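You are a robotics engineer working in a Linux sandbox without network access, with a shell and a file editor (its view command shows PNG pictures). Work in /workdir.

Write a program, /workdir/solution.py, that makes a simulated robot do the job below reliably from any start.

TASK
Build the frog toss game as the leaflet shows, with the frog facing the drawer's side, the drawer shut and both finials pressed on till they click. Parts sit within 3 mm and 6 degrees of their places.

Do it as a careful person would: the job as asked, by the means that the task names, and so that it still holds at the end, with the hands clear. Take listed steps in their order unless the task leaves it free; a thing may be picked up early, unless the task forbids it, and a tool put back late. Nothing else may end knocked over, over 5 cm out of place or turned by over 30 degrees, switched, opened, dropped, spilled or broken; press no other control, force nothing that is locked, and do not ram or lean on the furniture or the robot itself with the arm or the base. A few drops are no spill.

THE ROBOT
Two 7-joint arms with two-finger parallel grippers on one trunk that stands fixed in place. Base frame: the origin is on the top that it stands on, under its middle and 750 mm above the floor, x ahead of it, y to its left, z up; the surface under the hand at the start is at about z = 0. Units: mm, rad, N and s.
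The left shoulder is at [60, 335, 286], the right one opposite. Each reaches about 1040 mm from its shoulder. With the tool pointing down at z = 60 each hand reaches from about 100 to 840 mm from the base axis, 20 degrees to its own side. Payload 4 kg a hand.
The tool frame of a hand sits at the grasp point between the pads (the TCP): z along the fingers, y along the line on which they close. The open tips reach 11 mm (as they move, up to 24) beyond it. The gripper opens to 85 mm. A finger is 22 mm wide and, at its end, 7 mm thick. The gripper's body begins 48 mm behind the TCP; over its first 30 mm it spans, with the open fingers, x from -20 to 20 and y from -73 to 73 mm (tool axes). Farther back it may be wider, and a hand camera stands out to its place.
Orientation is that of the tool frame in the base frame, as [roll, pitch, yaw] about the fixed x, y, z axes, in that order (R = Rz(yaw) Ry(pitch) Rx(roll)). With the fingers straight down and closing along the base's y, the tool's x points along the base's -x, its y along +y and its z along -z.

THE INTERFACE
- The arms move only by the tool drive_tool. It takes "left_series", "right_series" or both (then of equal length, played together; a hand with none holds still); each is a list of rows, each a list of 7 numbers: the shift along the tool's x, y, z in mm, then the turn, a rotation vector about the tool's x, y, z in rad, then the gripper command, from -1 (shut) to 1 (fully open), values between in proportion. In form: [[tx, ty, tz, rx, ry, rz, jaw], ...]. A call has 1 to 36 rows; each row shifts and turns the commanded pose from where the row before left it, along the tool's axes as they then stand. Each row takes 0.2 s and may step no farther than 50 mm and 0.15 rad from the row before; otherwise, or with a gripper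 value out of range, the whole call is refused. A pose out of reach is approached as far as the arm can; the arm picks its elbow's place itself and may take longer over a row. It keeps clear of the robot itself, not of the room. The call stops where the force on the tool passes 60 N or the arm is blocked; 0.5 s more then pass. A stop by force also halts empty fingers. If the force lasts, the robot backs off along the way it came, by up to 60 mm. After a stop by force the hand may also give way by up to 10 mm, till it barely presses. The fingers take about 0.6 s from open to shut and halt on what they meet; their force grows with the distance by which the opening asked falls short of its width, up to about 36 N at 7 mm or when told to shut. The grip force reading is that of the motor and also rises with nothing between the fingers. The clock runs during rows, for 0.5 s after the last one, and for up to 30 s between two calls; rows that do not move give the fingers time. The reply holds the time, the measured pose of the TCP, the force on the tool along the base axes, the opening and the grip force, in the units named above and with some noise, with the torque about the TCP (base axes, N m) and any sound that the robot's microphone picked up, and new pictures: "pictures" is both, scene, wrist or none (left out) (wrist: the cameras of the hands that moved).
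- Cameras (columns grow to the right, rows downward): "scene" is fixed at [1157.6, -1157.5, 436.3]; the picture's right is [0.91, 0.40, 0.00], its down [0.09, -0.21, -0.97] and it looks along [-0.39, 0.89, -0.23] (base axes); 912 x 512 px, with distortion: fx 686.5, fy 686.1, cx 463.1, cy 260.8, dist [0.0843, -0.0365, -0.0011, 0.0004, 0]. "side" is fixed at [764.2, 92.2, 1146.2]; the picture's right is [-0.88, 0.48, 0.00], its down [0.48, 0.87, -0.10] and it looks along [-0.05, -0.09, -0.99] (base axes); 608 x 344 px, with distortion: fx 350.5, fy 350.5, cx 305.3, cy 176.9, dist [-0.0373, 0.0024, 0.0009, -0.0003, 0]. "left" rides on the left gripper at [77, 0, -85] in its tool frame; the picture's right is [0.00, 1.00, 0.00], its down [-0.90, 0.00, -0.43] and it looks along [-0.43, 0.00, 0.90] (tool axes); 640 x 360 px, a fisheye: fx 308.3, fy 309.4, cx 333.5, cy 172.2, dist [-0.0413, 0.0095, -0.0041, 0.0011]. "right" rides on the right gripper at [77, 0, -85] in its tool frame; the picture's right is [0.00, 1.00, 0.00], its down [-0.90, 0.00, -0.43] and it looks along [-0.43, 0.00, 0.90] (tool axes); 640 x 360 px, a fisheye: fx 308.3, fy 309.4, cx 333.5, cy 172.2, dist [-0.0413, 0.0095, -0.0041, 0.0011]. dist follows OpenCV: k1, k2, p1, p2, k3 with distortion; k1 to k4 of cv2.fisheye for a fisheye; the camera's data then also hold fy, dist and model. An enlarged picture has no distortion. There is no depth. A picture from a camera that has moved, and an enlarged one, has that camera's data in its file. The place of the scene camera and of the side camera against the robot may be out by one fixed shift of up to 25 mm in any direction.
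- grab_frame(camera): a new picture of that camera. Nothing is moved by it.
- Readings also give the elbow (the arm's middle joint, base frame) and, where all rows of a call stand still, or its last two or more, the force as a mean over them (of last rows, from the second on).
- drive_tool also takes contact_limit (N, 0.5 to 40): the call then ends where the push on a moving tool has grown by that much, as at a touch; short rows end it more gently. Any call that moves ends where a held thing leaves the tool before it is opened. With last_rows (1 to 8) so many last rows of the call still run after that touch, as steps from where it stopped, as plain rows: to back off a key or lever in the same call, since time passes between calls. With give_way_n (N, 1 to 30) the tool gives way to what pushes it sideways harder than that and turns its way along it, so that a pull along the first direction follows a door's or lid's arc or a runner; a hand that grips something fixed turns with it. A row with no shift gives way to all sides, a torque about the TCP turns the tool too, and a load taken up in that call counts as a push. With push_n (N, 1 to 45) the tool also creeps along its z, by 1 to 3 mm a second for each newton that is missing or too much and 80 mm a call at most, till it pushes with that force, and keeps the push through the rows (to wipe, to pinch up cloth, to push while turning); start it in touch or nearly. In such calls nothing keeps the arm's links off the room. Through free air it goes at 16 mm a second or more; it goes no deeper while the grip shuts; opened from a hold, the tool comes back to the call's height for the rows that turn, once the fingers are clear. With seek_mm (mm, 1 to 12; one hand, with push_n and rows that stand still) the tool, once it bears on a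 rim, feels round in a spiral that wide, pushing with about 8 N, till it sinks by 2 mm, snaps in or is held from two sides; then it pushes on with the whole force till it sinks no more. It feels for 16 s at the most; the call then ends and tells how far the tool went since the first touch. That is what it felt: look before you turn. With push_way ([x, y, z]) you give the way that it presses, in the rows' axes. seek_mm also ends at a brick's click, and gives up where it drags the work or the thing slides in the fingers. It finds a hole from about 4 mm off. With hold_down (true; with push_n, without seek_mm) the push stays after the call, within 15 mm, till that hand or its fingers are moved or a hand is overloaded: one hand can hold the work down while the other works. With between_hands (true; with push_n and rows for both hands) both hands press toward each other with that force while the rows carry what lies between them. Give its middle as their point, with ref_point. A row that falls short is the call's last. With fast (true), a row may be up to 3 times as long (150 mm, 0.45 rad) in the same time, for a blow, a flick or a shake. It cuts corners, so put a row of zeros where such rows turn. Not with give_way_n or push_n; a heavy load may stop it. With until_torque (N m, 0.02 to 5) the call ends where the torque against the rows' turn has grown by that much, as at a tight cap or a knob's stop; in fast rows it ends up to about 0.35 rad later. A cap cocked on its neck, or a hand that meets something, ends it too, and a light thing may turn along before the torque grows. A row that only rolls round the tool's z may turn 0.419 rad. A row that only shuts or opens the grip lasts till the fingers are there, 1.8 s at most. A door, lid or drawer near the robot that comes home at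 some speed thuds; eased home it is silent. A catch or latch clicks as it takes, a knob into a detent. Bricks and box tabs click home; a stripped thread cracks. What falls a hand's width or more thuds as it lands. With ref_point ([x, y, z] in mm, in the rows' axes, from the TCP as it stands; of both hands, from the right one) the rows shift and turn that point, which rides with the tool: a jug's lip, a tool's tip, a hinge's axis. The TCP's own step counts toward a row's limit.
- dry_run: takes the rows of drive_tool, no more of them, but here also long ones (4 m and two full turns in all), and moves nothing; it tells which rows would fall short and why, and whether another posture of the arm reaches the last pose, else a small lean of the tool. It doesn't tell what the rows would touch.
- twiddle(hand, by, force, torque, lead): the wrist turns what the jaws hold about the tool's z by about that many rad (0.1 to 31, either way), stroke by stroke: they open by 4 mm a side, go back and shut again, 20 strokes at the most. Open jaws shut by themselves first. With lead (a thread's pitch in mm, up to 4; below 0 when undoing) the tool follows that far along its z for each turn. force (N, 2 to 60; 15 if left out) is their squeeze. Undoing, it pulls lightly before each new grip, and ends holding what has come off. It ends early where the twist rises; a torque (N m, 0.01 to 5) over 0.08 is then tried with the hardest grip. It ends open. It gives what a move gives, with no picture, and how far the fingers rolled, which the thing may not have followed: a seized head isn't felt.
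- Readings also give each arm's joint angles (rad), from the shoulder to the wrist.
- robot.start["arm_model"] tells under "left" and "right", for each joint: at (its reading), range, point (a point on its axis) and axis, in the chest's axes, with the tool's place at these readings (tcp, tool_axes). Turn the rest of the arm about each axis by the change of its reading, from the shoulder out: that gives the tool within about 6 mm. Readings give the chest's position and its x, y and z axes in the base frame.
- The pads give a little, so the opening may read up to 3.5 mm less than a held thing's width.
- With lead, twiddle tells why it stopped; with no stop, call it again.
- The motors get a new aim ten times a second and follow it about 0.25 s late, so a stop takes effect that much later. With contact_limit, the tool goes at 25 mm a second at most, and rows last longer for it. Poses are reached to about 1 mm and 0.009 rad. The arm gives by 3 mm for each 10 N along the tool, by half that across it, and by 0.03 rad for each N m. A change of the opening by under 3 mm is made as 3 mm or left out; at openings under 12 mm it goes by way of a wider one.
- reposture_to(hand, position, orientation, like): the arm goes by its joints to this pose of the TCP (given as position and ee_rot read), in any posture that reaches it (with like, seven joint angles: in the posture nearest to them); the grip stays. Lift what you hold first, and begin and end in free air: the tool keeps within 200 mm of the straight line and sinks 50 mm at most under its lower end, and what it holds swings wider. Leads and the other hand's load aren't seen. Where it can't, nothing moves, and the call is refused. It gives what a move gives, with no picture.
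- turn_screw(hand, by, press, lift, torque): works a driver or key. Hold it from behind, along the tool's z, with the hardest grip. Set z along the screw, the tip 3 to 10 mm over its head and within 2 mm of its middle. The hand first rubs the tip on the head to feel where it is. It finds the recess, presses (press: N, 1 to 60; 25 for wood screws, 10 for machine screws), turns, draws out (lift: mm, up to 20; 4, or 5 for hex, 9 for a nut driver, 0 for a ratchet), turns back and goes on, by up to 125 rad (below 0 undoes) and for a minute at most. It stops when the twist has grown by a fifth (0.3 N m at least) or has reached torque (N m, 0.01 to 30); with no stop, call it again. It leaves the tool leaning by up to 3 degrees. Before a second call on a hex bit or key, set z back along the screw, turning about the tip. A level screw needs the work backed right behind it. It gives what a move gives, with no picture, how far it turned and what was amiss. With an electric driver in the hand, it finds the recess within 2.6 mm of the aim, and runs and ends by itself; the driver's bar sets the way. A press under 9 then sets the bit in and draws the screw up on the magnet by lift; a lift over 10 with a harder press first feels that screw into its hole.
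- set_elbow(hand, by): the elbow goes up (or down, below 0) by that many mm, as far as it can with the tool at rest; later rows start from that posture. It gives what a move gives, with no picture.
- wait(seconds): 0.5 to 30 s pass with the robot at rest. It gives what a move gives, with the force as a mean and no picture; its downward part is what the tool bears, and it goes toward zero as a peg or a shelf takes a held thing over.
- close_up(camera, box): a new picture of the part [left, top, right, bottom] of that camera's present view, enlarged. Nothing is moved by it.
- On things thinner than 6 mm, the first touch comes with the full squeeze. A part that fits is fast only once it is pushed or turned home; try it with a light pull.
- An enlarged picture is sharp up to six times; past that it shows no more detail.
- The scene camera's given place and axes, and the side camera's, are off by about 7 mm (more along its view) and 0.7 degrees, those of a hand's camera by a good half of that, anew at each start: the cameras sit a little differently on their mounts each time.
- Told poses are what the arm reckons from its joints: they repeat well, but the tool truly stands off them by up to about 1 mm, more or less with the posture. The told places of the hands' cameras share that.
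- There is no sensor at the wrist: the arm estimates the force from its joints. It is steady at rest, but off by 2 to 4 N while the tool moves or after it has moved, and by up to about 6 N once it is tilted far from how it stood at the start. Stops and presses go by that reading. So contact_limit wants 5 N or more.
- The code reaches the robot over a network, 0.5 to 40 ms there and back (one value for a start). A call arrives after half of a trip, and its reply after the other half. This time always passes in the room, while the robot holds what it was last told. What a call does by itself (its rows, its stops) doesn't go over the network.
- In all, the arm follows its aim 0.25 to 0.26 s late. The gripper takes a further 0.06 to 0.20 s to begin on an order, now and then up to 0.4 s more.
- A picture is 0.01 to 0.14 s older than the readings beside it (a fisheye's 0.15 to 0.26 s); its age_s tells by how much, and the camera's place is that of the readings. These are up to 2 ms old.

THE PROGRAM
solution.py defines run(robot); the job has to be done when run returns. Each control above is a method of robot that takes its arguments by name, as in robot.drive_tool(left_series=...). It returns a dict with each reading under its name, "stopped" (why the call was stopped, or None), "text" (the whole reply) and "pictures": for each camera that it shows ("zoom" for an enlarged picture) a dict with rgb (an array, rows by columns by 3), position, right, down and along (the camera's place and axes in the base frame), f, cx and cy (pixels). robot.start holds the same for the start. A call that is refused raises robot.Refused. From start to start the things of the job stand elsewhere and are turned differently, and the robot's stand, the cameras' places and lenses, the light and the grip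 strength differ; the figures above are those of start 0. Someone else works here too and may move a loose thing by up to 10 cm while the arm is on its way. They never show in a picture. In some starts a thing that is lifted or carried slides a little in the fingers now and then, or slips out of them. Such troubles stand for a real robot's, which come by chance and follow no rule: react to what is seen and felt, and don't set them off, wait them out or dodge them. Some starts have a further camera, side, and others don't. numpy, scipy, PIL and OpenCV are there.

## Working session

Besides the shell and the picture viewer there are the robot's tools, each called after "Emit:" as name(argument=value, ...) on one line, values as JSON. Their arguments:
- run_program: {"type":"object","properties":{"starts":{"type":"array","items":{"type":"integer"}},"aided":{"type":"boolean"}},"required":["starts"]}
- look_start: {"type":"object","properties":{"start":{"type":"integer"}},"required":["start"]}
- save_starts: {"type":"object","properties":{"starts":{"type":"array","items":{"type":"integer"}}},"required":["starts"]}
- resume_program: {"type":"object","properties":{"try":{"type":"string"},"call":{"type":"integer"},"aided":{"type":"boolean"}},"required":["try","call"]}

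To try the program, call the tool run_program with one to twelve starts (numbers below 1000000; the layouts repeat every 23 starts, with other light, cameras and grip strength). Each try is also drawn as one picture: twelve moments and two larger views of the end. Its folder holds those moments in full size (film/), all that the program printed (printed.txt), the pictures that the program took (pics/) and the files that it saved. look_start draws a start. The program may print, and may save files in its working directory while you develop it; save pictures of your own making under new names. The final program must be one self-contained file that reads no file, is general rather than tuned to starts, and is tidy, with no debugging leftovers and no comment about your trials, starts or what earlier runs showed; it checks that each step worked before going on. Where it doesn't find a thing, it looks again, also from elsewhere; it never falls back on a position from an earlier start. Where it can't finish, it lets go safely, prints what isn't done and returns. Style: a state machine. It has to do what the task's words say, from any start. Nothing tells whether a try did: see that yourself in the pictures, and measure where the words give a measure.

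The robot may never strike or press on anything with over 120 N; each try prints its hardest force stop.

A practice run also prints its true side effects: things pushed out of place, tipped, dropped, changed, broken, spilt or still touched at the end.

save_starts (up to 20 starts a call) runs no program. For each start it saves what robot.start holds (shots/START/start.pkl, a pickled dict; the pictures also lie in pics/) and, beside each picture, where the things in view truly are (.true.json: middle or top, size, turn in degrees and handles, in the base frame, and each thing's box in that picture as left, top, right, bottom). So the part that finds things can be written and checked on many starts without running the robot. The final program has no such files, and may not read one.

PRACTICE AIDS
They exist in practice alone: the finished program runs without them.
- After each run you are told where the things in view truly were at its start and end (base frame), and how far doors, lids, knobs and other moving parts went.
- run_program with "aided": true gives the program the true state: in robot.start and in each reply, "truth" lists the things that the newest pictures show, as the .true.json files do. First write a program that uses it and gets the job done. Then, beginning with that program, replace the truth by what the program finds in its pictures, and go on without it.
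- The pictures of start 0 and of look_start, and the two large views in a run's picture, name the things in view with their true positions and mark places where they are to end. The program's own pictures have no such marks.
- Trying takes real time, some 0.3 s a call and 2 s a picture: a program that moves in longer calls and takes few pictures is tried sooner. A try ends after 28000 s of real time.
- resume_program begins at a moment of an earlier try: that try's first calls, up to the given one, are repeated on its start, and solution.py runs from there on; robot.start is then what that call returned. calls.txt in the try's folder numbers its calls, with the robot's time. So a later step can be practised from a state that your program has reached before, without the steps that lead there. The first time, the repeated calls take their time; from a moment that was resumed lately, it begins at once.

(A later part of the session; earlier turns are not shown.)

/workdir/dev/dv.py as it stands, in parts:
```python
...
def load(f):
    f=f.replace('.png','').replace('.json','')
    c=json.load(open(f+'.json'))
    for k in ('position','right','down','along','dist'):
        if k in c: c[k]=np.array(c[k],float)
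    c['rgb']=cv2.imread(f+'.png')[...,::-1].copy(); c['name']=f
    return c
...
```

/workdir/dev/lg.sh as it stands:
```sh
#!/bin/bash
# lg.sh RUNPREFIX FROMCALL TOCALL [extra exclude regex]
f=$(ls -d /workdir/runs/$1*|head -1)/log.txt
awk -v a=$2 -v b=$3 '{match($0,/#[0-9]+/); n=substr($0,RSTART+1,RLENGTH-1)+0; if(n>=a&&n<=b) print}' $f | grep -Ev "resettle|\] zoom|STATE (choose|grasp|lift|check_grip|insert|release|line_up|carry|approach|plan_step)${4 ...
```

```bash
cd /workdir; dev/lg.sh 022_start0 60 100 "identify|confirm" | head -30; echo; dev/lg.sh 022_start4 60 260 "identify|confirm" | head -50
```

```text
[112.5 #87] STATE make_room drawer
[112.5 #87] place [556.94 52.69 0.] head 104.8 tilt 0.0 []
[112.5 #87] plan ('right', 'drawer', ([0, 28, 24]), (70), 85, 85, 'lean', 10, 10) 0.76 104 1
[116.7 #90] standoff drawer 0.89 [-0.05 0.46 -0.49] 0.1
[122.5 #93] grasp True 69.9 70 [0.02 -0.17 -0.95] [-0.1 1.4 0.5]
[125.2 #95] grip drawer 1 [0.85] [0.85] [-0.62 0.05 1.42 -0.03 -0.71 -0.07] wob [0. 0. 0.] aim [-0.34 -0.62 1.24]
[128.1 #97] SETBACK the right hand has no clear way
[128.1 #97] STATE recover drawer
[131.2 #99] grip drawer 1 [0.86] [0.86] [-0.62 0.03 1.4 -0.04 -0.73 -0.08] wob [0. 0. 0.] aim [-0.32 -0.32 0.48]

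[93.1 #79] STATE make_room drawer
[93.1 #79] place [510. 50. 0.] head 90.0 tilt 0.0 []
[102.6 #84] standoff cabinet 0.82 [0.54 -0.53 -0.05] 0.1
[108.2 #87] grasp True 53.2 53 [0.43 -0.51 -1.3] [-2.7 -0.1 1.6]
[108.2 #87] STATE shift_cabinet drawer
[110.3 #88] TEXT drive_tool left hand out of reach, approached as far as the arm can: row 7 (row 7: joint 1 at its end (1 is at the shoulder); short by 12.0 mm and 0.0 rad)
[110.3 #88] carried [-2.6 -1.4 -12.] 53.2 [0. 0. 0.]
[113.3 #90] set down [-3.3 0.9 -5.] 53.2 [0. 0.3 1.4]
[118.7 #94] dry left hand would fall short: row 4 (row 4: joint 1 at its end (1 is at the shoulder); short by 27.0 mm and 0.035 rad; another postu
[118.7 #95] dry left hand would fall short: row 4 (row 4: joint 1 at its end (1 is at the shoulder); short by 27.0 mm and 0.035 rad; another postu
[118.7 #96] dry left hand would fall short: row 1, 2, 3, 4 (row 1: joint 1 at its end (1 is at the shoulder); short by 9.0 mm and 0.0 rad; another
[118.7 #97] dry left hand would fall short: row 1, 2, 3, 4 (row 1: joint 1 at its end (1 is at the shoulder); short by 9.0 mm and 0.0 rad; another
[118.7 #98] dry left hand would fall short: row 4, 5, 6 (row 4: joint 1 at its end (1 is at the shoulder); short by 4.0 mm and 0.017 rad; another 
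[118.7 #99] dry left hand would fall short: row 1, 2, 3, 4 (row 1: joint 1 at its end (1 is at the shoulder); short by 22.0 mm and 0.0 rad; anothe
[118.7 #100] dry left hand would fall short: row 1, 2, 3, 4 (row 1: joint 1 at its end (1 is at the shoulder); short by 22.0 mm and 0.0 rad; anothe
[118.7 #101] dry left hand would fall short: row 10, 11 (row 10: joint 1 at its end (1 is at the shoulder); short by 19.0 mm and 0.017 rad; another
[118.7 #102] dry left hand would fall short: row 3, 5 (row 3: joint 1 at its end (1 is at the shoulder); short by 48.0 mm and 0.0 rad; another post
[118.7 #103] dry left hand would fall short: row 3, 4, 5 (row 3: joint 1 at its end (1 is at the shoulder); short by 36.0 mm and 0.0 rad; another p
[118.7 #104] dry left hand would fall short: row 13, 14 (row 13: joint 1 at its end (1 is at the shoulder); short by 11.0 mm and 0.0 rad; another p
[118.7 #105] dry left hand would fall short: row 13 (row 13: joint 1 at its end (1 is at the shoulder); short by 29.0 mm and 0.035 rad; another pos
[118.7 #106] dry left hand would fall short: row 16, 17 (row 16: joint 1 at its end (1 is at the shoulder); short by 11.0 mm and 0.0 rad; another p
[118.7 #107] dry left hand would fall short: row 1, 2, 3, 4 (row 1: joint 1 at its end (1 is at the shoulder); short by 22.0 mm and 0.0 rad; anothe
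[121.2 #111] dry left hand would fall short: row 2, 3, 4, 5, 6, 7, 8, 9 (row 2: joint 1 at its end (1 is at the shoulder); short by 13.0 mm and 0.0
[121.2 #112] dry left hand would fall short: row 2, 3, 4, 5, 6, 7, 8, 9 (row 2: joint 1 at its end (1 is at the shoulder); short by 18.0 mm and 0.0
[121.2 #113] dry left hand would fall short: row 2, 3, 4, 5, 6, 7, 8, 9 (row 2: joint 1 at its end (1 is at the shoulder); short by 13.0 mm and 0.0
[121.2 #114] dry left hand would fall short: row 2, 3, 4, 5, 6, 7, 8, 9 (row 2: joint 1 at its end (1 is at the shoulder); short by 18.0 mm and 0.0
[121.2 #115] dry left hand would fall short: row 2, 3, 4, 5, 6, 7, 8, 9 (row 2: joint 1 at its end (1 is at the shoulder); short by 13.0 mm and 0.0
[121.2 #116] dry left hand would fall short: row 3, 4, 5, 6, 7, 8, 9, 10, 11, 12 (row 3: joint 1 at its end (1 is at the shoulder); short by 6.0 mm
[121.2 #117] dry left hand would fall short: row 3, 5, 6, 7, 8, 9, 10, 11, 12 (row 3: joint 1 at its end (1 is at the shoulder); short by 6.0 mm an
[121.2 #118] dry left hand would fall short: row 3, 4, 5, 6, 7, 8, 9, 11, 13, 14 (row 3: joint 1 at its end (1 is at the shoulder); short by 35.0 m
[121.2 #119] dry left hand would fall short: row 6, 7, 8, 9, 10, 11, 12, 13 (row 6: joint 1 at its end (1 is at the shoulder); short by 13.0 mm and
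[121.2 #120] dry left hand would fall short: row 7, 8, 9, 10, 11, 12, 13, 15, 16, 17 (row 7: joint 1 at its end (1 is at the shoulder); short by 31
[121.2 #121] dry left hand would fall short: row 4, 5, 6, 7, 8, 9, 10, 11, 12, 13, 14 (row 4: joint 1 at its end (1 is at the shoulder); short by 2
[121.2 #122] dry left hand would fall short: row 9, 10, 11, 12, 13, 14 (row 9: joint 1 at its end (1 is at the shoulder); short by 42.0 mm and 0.14
[121.2 #123] dry left hand would fall short: row 10, 11, 12, 13, 14, 16, 17, 18, 19 (row 10: joint 1, 6 at its end (1 is at the shoulder); short by
[121.2 #124] dry left hand would fall short: row 3, 19, 20, 21, 22, 24, 25 (row 3: joint 1 at its end (1 is at the shoulder); short by 6.0 mm and 0
[121.2 #125] dry left hand would fall short: row 4, 5, 6, 7, 8, 9 (row 4: joint 1 at its end (1 is at the shoulder); short by 36.0 mm and 0.14 rad;
[121.2 #126] dry left hand would fall short: row 3, 4, 5, 6, 7, 8, 9 (row 3: joint 1 at its end (1 is at the shoulder); short by 13.0 mm and 0.052 
[121.2 #127] dry left hand would fall short: row 4, 5, 6, 7, 8, 9 (row 4: joint 1 at its end (1 is at the shoulder); short by 36.0 mm and 0.14 rad;
[121.2 #128] dry left hand would fall short: row 3, 4, 5, 6, 7, 8, 9 (row 3: joint 1 at its end (1 is at the shoulder); short by 13.0 mm and 0.052 
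[121.2 #129] dry left hand would fall short: row 3, 4, 5, 6, 7, 8, 9 (row 3: joint 1 at its end (1 is at the shoulder); short by 24.0 mm and 0.105 
[121.2 #130] dry left hand would fall short: row 3, 6, 7, 8, 9, 10, 11, 12 (row 3: joint 1 at its end (1 is at the shoulder); short by 6.0 mm and 0
[121.2 #131] dry left hand would fall short: row 3, 5, 6, 7, 8, 9, 10, 11, 12 (row 3: joint 1 at its end (1 is at the shoulder); short by 6.0 mm an
[121.2 #132] dry left hand would fall short: row 3, 4, 5, 6, 7, 8, 9 (row 3: joint 1 at its end (1 is at the shoulder); short by 34.0 mm and 0.14 r
[121.2 #133] dry left hand would fall short: row 8, 9, 10, 11, 12, 13 (row 8: joint 1 at its end (1 is at the shoulder); short by 26.0 mm and 0.105
[121.2 #134] dry left hand would fall short: row 7, 8, 9, 10, 11, 12, 13 (row 7: joint 1 at its end (1 is at the shoulder); short by 32.0 mm and 0.
[121.2 #135] dry left hand would fall short: row 4, 5, 6, 7, 8, 9, 14 (row 4: joint 1 at its end (1 is at the shoulder); short by 39.0 mm and 0.14 
[121.2 #136] dry left hand would fall short: row 10, 11, 12, 13, 14 (row 10: joint 1 at its end (1 is at the shoulder); short by 29.0 mm and 0.105 
[121.2 #137] dry left hand would fall short: row 10, 11, 12, 13, 14 (row 10: joint 1 at its end (1 is at the shoulder); short by 29.0 mm and 0.14 r
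[121.2 #138] dry left hand would fall short: row 3, 19, 20, 21, 22 (row 3: joint 1 at its end (1 is at the shoulder); short by 6.0 mm and 0.0 rad; 
```

```bash
cd /workdir; dev/lg.sh 022_start1 60 260 "identify|confirm|line up|entry|entered|inserted" | head -70; dev/lg.sh 022_start1 400 520 "identify|confirm|line up|entry|entered|inserted|\] grip" | tail -42
```

```text
[135.1 #104] STATE make_room drawer
[135.1 #104] place [450. -10. 0.] head -20.0 tilt 0.0 []
[145.5 #109] standoff cabinet 0.06 [0.51 1.22 0.] 0.1
[145.5 #109] SETBACK the cabinet isn't where it was
[145.5 #109] STATE look_again drawer
[145.5 #109] STATE survey drawer
[167.0 #118] cabinet [486.32 -6.61 0.01] head 149.7 tilt 0.0 0.75
[167.0 #118] lumps [(4, ([426., 304., 42.]), 640), (4, ([562., 110., 24.]), 571)]
[187.7 #136] STATE make_room drawer
[187.7 #136] place [480. -10. 0.] head -20.0 tilt 0.0 []
[200.0 #141] standoff cabinet 0.88 [-0.39 0.01 0.1] 0.0
[205.5 #144] grasp True 53.0 53 [-0.15 0.13 -0.52] [-3.2 -3.5 2.2]
[205.5 #144] STATE shift_cabinet drawer
[217.9 #146] carried [-0.3 0.1 -8.1] 53.0 [-0.04 -0.34 1.]
[220.9 #148] set down [0. -0.2 -6.] 53.0 [-0.04 -0.24 0.52]
[229.4 #157] cabinet now [479.72 -10.55 0.06] head -20.1 tilt 0.0 [0.5 0.06]
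[229.4 #157] STATE make_room drawer
[229.4 #157] place [479.72 -10.55 0.] head -20.1 tilt 0.0 []
[229.4 #157] plan ('right', 'drawer', ([0, 28, 24]), (70), 85, 85, 'lean', 10, 10) 1.81 102 1
[237.3 #160] standoff drawer 0.89 [-1.21 -0.09 1.18] 0.6
[243.0 #163] grasp True 69.8 70 [-0.73 0.81 -0.81] [0.9 1.3 2.7]
[245.8 #165] grip drawer 1 [0.9] [0.9] [-0.2 0.11 0.96 -0.35 0.13 -0.05] wob [0. 0. 0.] aim [0.17 0.31 1.23]
[254.9 #169] watch [0.7 -0.25 -0.67] [0.94 -0.34 -0.01]
[254.9 #171] grip drawer 2 [0.78] [0.8 0.87] [-0.91 0.15 1.59 -0.08 0.21 0.03] wob [-0.22 0.32 0.3] [-0.02 0.74 0.] aim [-0.25 0.25 0.85]
[257.3 #174] grip drawer 2 [0.72] [0.73 0.86] [1.14 0.22 2.06 0.14 0.98 -0.09] wob [-0.4 -0.06 0.41] [-0.84 0.64 0.48] aim [-0.1 -0.4 0.92]
[266.8 #179] grip drawer 2 [0.61 0.61 0.61 0.61] [0.64 0.89] [0.8 0.33 1.72 0.48 2.47 0.16] wob [-0.28 -0.17 0.89] [-0.48 -0.1 1.07] aim [-0.2 0.29 0.82]
[266.8 #179] short 1.79 [1.17 -1.79 0.01] 1.44
[271.3 #184] check drawer 2 0.71 [1.19 -62.39 0.84] [62.66 0.74]
[271.3 #184] STATE shut_drawer drawer
[283.0 #189] shut [-0.46 -1.45 0.09] [-3. -8.6 3.9]
[285.2 #193] check drawer 2 0.85 [0.3 0.5 -0.03] [0.48 0.42]
[285.2 #193] plan ('right', 'frog', ([0., -12., 30.]), (34), 50, 50, 'lean', 10, 10) 2.02 703 1
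[289.6 #196] standoff frog 0.89 [-0.62 0.03 0.06] 0.6
[295.6 #199] grasp True 33.5 34 [-0.05 0.17 -0.54] [-0.5 -1.7 2.4]
[298.3 #201] grip frog 1 [0.86] [0.86] [0.15 0.92 -0.01 -1.85 0. 0.53] wob [0. 0. 0.] aim [-0.75 0.88 0.04]
[307.0 #205] watch [0.88 0.32 -0.34] [0.94 -0.35 0.]
[307.0 #207] grip frog 2 [0.81] [0.82 0.87 0.] [0.19 0.15 -0.18 -0.15 0.22 0.19] wob [-0.1 -0.33 -0.04] [-0.36 -0.14 0.91] aim [-0.63 0.51 -0.16]
[309.2 #210] grip frog 2 [0.8] [0.81 0.87 0.] [0.21 0.06 -0.17 -0.61 0.4 0.29] wob [-0.09 -0.33 0.09] [-0.33 -0.06 1.03] aim [-1.25 0.08 0.01]
[313.4 #215] grip frog 2 [0.8] [0.81 0.84 0.] [0.15 -0.05 -0.07 -0.78 0.39 0.09] wob [-0.12 -0.34 0.] [-0.36 -0.05 1.07] aim [-0.32 0.02 1.87]
[313.4 #215] short 0.94 [-0.62 -0.69 0.94] 0.64
[318.7 #220] check frog 2 0.8 [-0.35 -0.56 0.62] [0.84 0.34]
[318.7 #220] plan ('right', 'wheel', ([0., 0., 10.]), (3), 19, 19, 'lean', 1, 0) 0.0 313 1
[321.7 #223] standoff wheel 0.73 [-0.06 -1.09 -0.49] 3.6
[326.7 #226] grasp True 3.1 3 [0.48 0.25 -0.92] [0.1 -0.7 1.1]
[329.4 #228] grip wheel 1 [0.94] [0.94] [-0.8 0.19 1.97 0.18 0.51 -0.34] wob [0. 0. 0.] aim [0.26 -0.14 0.62]
[336.8 #232] STOP drive_tool stopped in row 9 (right hand): the held thing left the tool; the commanded pose is now the measured one
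[336.8 #232] TEXT drive_tool stopped in row 9 (right hand): the held thing left the tool; the commanded pose is now the measured one
[336.8 #232] SETBACK the right arm was stopped on its way: stopped in row 9 (right hand): the held thing left the tool; the commanded pose is now the measured one
[336.8 #232] STATE recover wheel
[339.5 #233] STATE dropped wheel
[352.6 #249] lumps [(2, ([533., -218., 28.]), 226)]
[359.8 #258] SETBACK the wheel slipped out of the fingers
[359.8 #258] plan ('right', 'wheel', ([0., 0., 10.]), (3), 19, 19, 'lean', 45, 0) 0.8 204 1
[522.2 #402] short 0.18 [-0.22 -0.23 0.18] 0.15
[527.1 #407] check tall post 2 0.96 [-0.19 -0.01 0.04] [0.21 0.06]
[527.1 #407] plan ('left', 'short post', ([0, 0, 33]), (22), 38, 38, 'lean', 0, 0) 0.0 1710 1
[531.2 #410] standoff short post 0.97 [0.04 -0.6 -0.39] 0.5
[536.2 #413] grasp True 21.8 22 [-0.21 0.05 -1.] [1.4 -0.3 -0.3]
[548.5 #419] watch [-0.47 0.82 -0.34] [-0.94 0.35 0.01]
[555.8 #429] short 0.25 [0.31 -0.29 0.25] 0.36
[560.5 #434] check short post 2 0.96 [0.27 -0.25 0.07] [0.43 0.47]
[560.5 #434] plan None inf 176 0
[560.5 #434] plan ('left', 'short post', ([0, 0, 23]), (22), 38, 38, 'lean', 10, 10) 16.7 9870 3
[567.7 #437] standoff short post 0.97 [-0.57 0.31 -0.04] 0.3
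[573.0 #440] grasp True 21.8 22 [0.59 -0.07 -1.54] [0.9 -0.4 0.]
[575.7 #442] STATE put_down short post
[580.4 #445] lowered [-0.42 -0.16 0.91] [1. 0.4 1.3]
[584.7 #448] STATE look_again short post
[592.8 #457] look again short post 0.94 [0.49 0.41]
[592.8 #457] plan None inf 180 0
[592.8 #457] plan ('left', 'short post', ([0, 0, 33]), (22), 38, 38, 'lean', 10, 10) 22.21 10757 1
[600.4 #460] standoff short post 0.96 [0.24 0.16 0.14] 0.1
[605.6 #463] grasp True 21.8 22 [-0.2 0.11 -0.68] [1.7 -0.2 0.8]
[608.4 #465] STATE put_down short post
[612.7 #468] lowered [-0.42 0. 0.84] [0.7 -1.3 0.6]
[617.0 #471] STATE look_again short post
[625.1 #480] look again short post 0.92 [0.74 0.7]
[625.1 #480] plan None inf 181 0
[625.1 #480] plan ('left', 'short post', ([0, 0, 33]), (22), 38, 38, 'lean', 10, 10) 28.21 10766 1
[632.7 #483] standoff short post 0.96 [-0.23 0.3 -0.19] 0.1
[638.0 #486] grasp True 21.8 22 [-0.24 -0.8 -0.42] [-1. 0.8 -0.2]
[640.7 #488] STATE put_down short post
[645.0 #491] lowered [-0.14 -0.27 0.98] [0.4 2.2 2.7]
[649.6 #494] STATE look_again short post
[657.7 #503] look again short post 0.93 [0.72 0.56]
[657.7 #503] plan None inf 190 0
[657.7 #503] plan ('left', 'short post', ([0, 0, 33]), (22), 38, 38, 'lean', 10, 10) 34.21 10839 1
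[665.5 #506] standoff short post 0.96 [-0.35 0. -0.38] 0.2
[670.7 #509] grasp True 21.8 22 [-0.45 0.24 -0.59] [0.5 3. 0.1]
[673.4 #511] STATE put_down short post
[677.8 #514] lowered [-0.28 0.69 0.94] [0.5 0.2 -0.7]
[681.9 #517] SETBACK the short post is hard to turn over
[681.9 #517] STATE look_again short post
```

```bash
cd /workdir; python3 - <<'EOF'
import pickle,numpy as np
np.set_printoptions(precision=2,suppress=True,linewidth=200)
d=pickle.load(open('/workdir/shots/0/start.pkl','rb'))
for s in('left','right'): print(np.array(d['arm_model'][s]['range']).T)
EOF
grep resettle runs/022_start4/log.txt | sed -E 's/ +/ /g' | cut -c1-170 | head -40 | tail -22; grep -h resettle runs/022_*/log.txt | python3 -c "
import sys,re,numpy as np
np.set_printoptions(precision=2,suppress=True,linewidth=200)
R=[]
for l in sys.stdin:
    g=re.findall(r'\[([^\]]*)\]',l); R.append(np.r_[1 if 'left' in l else -1,*[np.array(x.split(),float) for x in g[1:4]]])
R=np.array(R); e=np.linalg.norm(R[:,11:14],axis=1)
print(len(R),np.percentile(e,[10,50,75,90,99])); print('q min',R[:,4:11].min(0),'max',R[:,4:11].max(0)); print('settle rms',R[:,1:4].std(0),R[:,1:4].mean(0))
"
```

```text
[[-3.05 -2.2  -3.05  0.03 -3.05 -2.04 -3.05]
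 [ 3.05  2.2   3.05  2.53  3.05  2.04  3.05]]
[[-3.05 -2.2  -3.05  0.03 -3.05 -2.04 -3.05]
 [ 3.05  2.2   3.05  2.53  3.05  2.04  3.05]]
[ 85.2 #63] resettle left [0.18 0.19 0.09] 0.13 q [0.76 0.19 0.23 2.3 0.13 0.83 0.21] elbow [-54. -74. 9.]
[ 87.5 #67] resettle left [-0.06 -0.24 0.37] 0.14 q [ 0.55 0.04 0.42 2.24 -0.02 0.86 0.09] elbow [-19. -80. 8.]
[ 90.2 #73] resettle left [0.54 0.57 0.13] 0.12 q [ 0.61 -0.41 0.52 2.37 0.12 1.04 0.71] elbow [ 3. 45. -8.]
[ 93.1 #78] resettle left [-0.42 0.09 -0.44] 0.17 q [ 1.5 -0.49 1.65 2.2 0.46 1.02 1.84] elbow [-22. 93. -35.]
[ 97.9 #81] resettle right [ 0. -0.3 0.2] 0.24 q [ 0.12 0.28 0.67 1.47 -0.17 1.45 1.25] elbow [ 39. 105. 2.]
[ 102.6 #83] resettle left [0.18 0.34 0.65] 0.29 q [ 3.06 -1.11 1.79 1.33 1.06 1.49 -1.12] elbow [ 98. 107. -112.]
[ 118.7 #93] resettle left [0.2 2.36 0.2 ] 0.5 q [ 3.06 -1.28 1.55 1.22 1.3 1.69 -1.12] elbow [ 110. 110. -163.]
[ 121.2 #109] resettle left [-0.15 -2. -0.57] 0.3 q [ 3.01 -1.06 1.57 0.92 1.14 1.87 -1.02] elbow [ 88. 87. -104.]
[ 128.0 #196] resettle left [0.08 0.36 0.15] 0.32 q [ 3. -1. 1.31 1.85 1.1 1.66 -0.44] elbow [ 220. 65. -168.]
[ 132.9 #204] resettle left [-0.26 1.69 -0.38] 0.45 q [ 3.06 -1.22 1.64 1.23 1.22 1.62 -1.09] elbow [ 103. 109. -141.]
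[ 148.2 #214] resettle left [0.29 2.71 0.18] 0.66 q [ 3.06 -1.21 1.67 1.2 1.2 1.6 -1.09] elbow [ 98. 108. -134.]
[ 150.7 #230] resettle left [ 0.62 -2.08 0.44] 0.48 q [ 3.04 -1.06 1.62 0.85 1.13 1.88 -0.98] elbow [ 78. 82. -92.]
[ 157.9 #331] resettle left [ 0.21 -0.61 -0.37] 0.32 q [ 2.95 -1.03 1.27 2.01 1.24 1.5 -0.85] elbow [ 235. 65. -181.]
[ 160.5 #351] resettle right [ 0. -0.2 0.3] 0.24 q [ 0.12 0.28 0.67 1.48 -0.17 1.45 1.25] elbow [ 38. 105. 2.]
[ 160.5 #368] resettle left [ 0.16 -0.49 -0.3 ] 0.26 q [ 2.95 -1.03 1.27 2.01 1.24 1.5 -0.85] elbow [ 235. 65. -181.]
[ 160.5 #368] resettle right [ 0. -0.16 0.24] 0.19 q [ 0.12 0.28 0.67 1.48 -0.17 1.45 1.25] elbow [ 38. 105. 2.]
[ 165.4 #370] resettle right [0.1 0. 0.9] 0.09 q [ 0.27 0.11 0.22 1.48 -0.02 1.56 2.65] elbow [-12. 64. 5.]
[ 169.1 #372] resettle left [-0.3 -0.7 0. ] 0.38 q [ 2.38 -0.91 1.01 1.5 0.85 2.05 1.58] elbow [ 186. 163. -150.]
[ 197.8 #380] resettle right [0.19 0.37 0.25] 0.23 q [ 0.59 0.81 1.15 1.5 -0.75 1.32 -0.39] elbow [ 27. 231. -58.]
[ 200.0 #383] resettle right [0.3 0.63 1. ] 0.44 q [ 0.68 0.98 0.98 1.09 -0.76 1.34 -0.21] elbow [-37. 172. -45.]
[ 203.0 #386] resettle right [ 0.35 -0.66 -0.07] 0.29 q [ 0.97 0.54 0.76 2.02 -0.5 0.45 0.94] elbow [-74. 168. -10.]
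[ 206.8 #389] resettle right [ 0.77 -0.2 0.33] 0.42 q [ 0.18 1.08 0.76 0.78 -0.65 1.47 0.59] elbow [ 10. 114. -21.]
438 [ 59.99 117.23 157.39 182.94 277.96]
q min [-0.85 -1.28 -1.28  0.47 -1.58  0.23 -1.84] max [3.06 1.4  1.79 2.41 1.3  2.05 2.97]
settle rms [0.43 0.48 0.51] [-0.02 -0.02  0.2 ]
```

```bash
cd /workdir && wc -l src/*.py dev/*.py && ls runs | tail -20
```

```text
    12 src/00_head.py
   212 src/10_geometry.py
   195 src/20_shapes.py
   261 src/30_vision.py
   278 src/35_finding.py
   237 src/40_robot.py
   129 src/50_space.py
   238 src/60_grasps.py
   292 src/70_scene.py
   467 src/80_builder.py
    12 dev/c1.py
    22 dev/c2.py
     7 dev/c3.py
    20 dev/d1.py
    11 dev/d2.py
    30 dev/d3.py
   140 dev/dv.py
    36 dev/f2.py
    41 dev/f3.py
     8 dev/f4.py
     9 dev/f4b.py
    17 dev/f5.py
    17 dev/f6.py
    23 dev/f_cab.py
    17 dev/g1.py
    12 dev/g2.py
    52 dev/hook.py
    11 dev/io_.py
     9 dev/k1.py
    10 dev/l1.py
    10 dev/l2.py
    60 dev/lib0.py
    15 dev/m1.py
    14 dev/mos.py
    26 dev/p1.py
    13 dev/p2.py
    73 dev/pm.py
     8 dev/r1.py
    25 dev/rect.py
     4 dev/s1.py
     9 dev/s2.py
    16 dev/sheet.py
    12 dev/sn.py
    11 dev/t1.py
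    62 dev/t2.py
  3183 total
015_start5
016_start1
016_start6
017_start15
017_start17
017_start18
017_start19
017_start20
017_start3
017_start8
017_start9
018_start1
018_start2
019_start2
020_start2
021_start2
022_start0
022_start1
022_start3
022_start4
```

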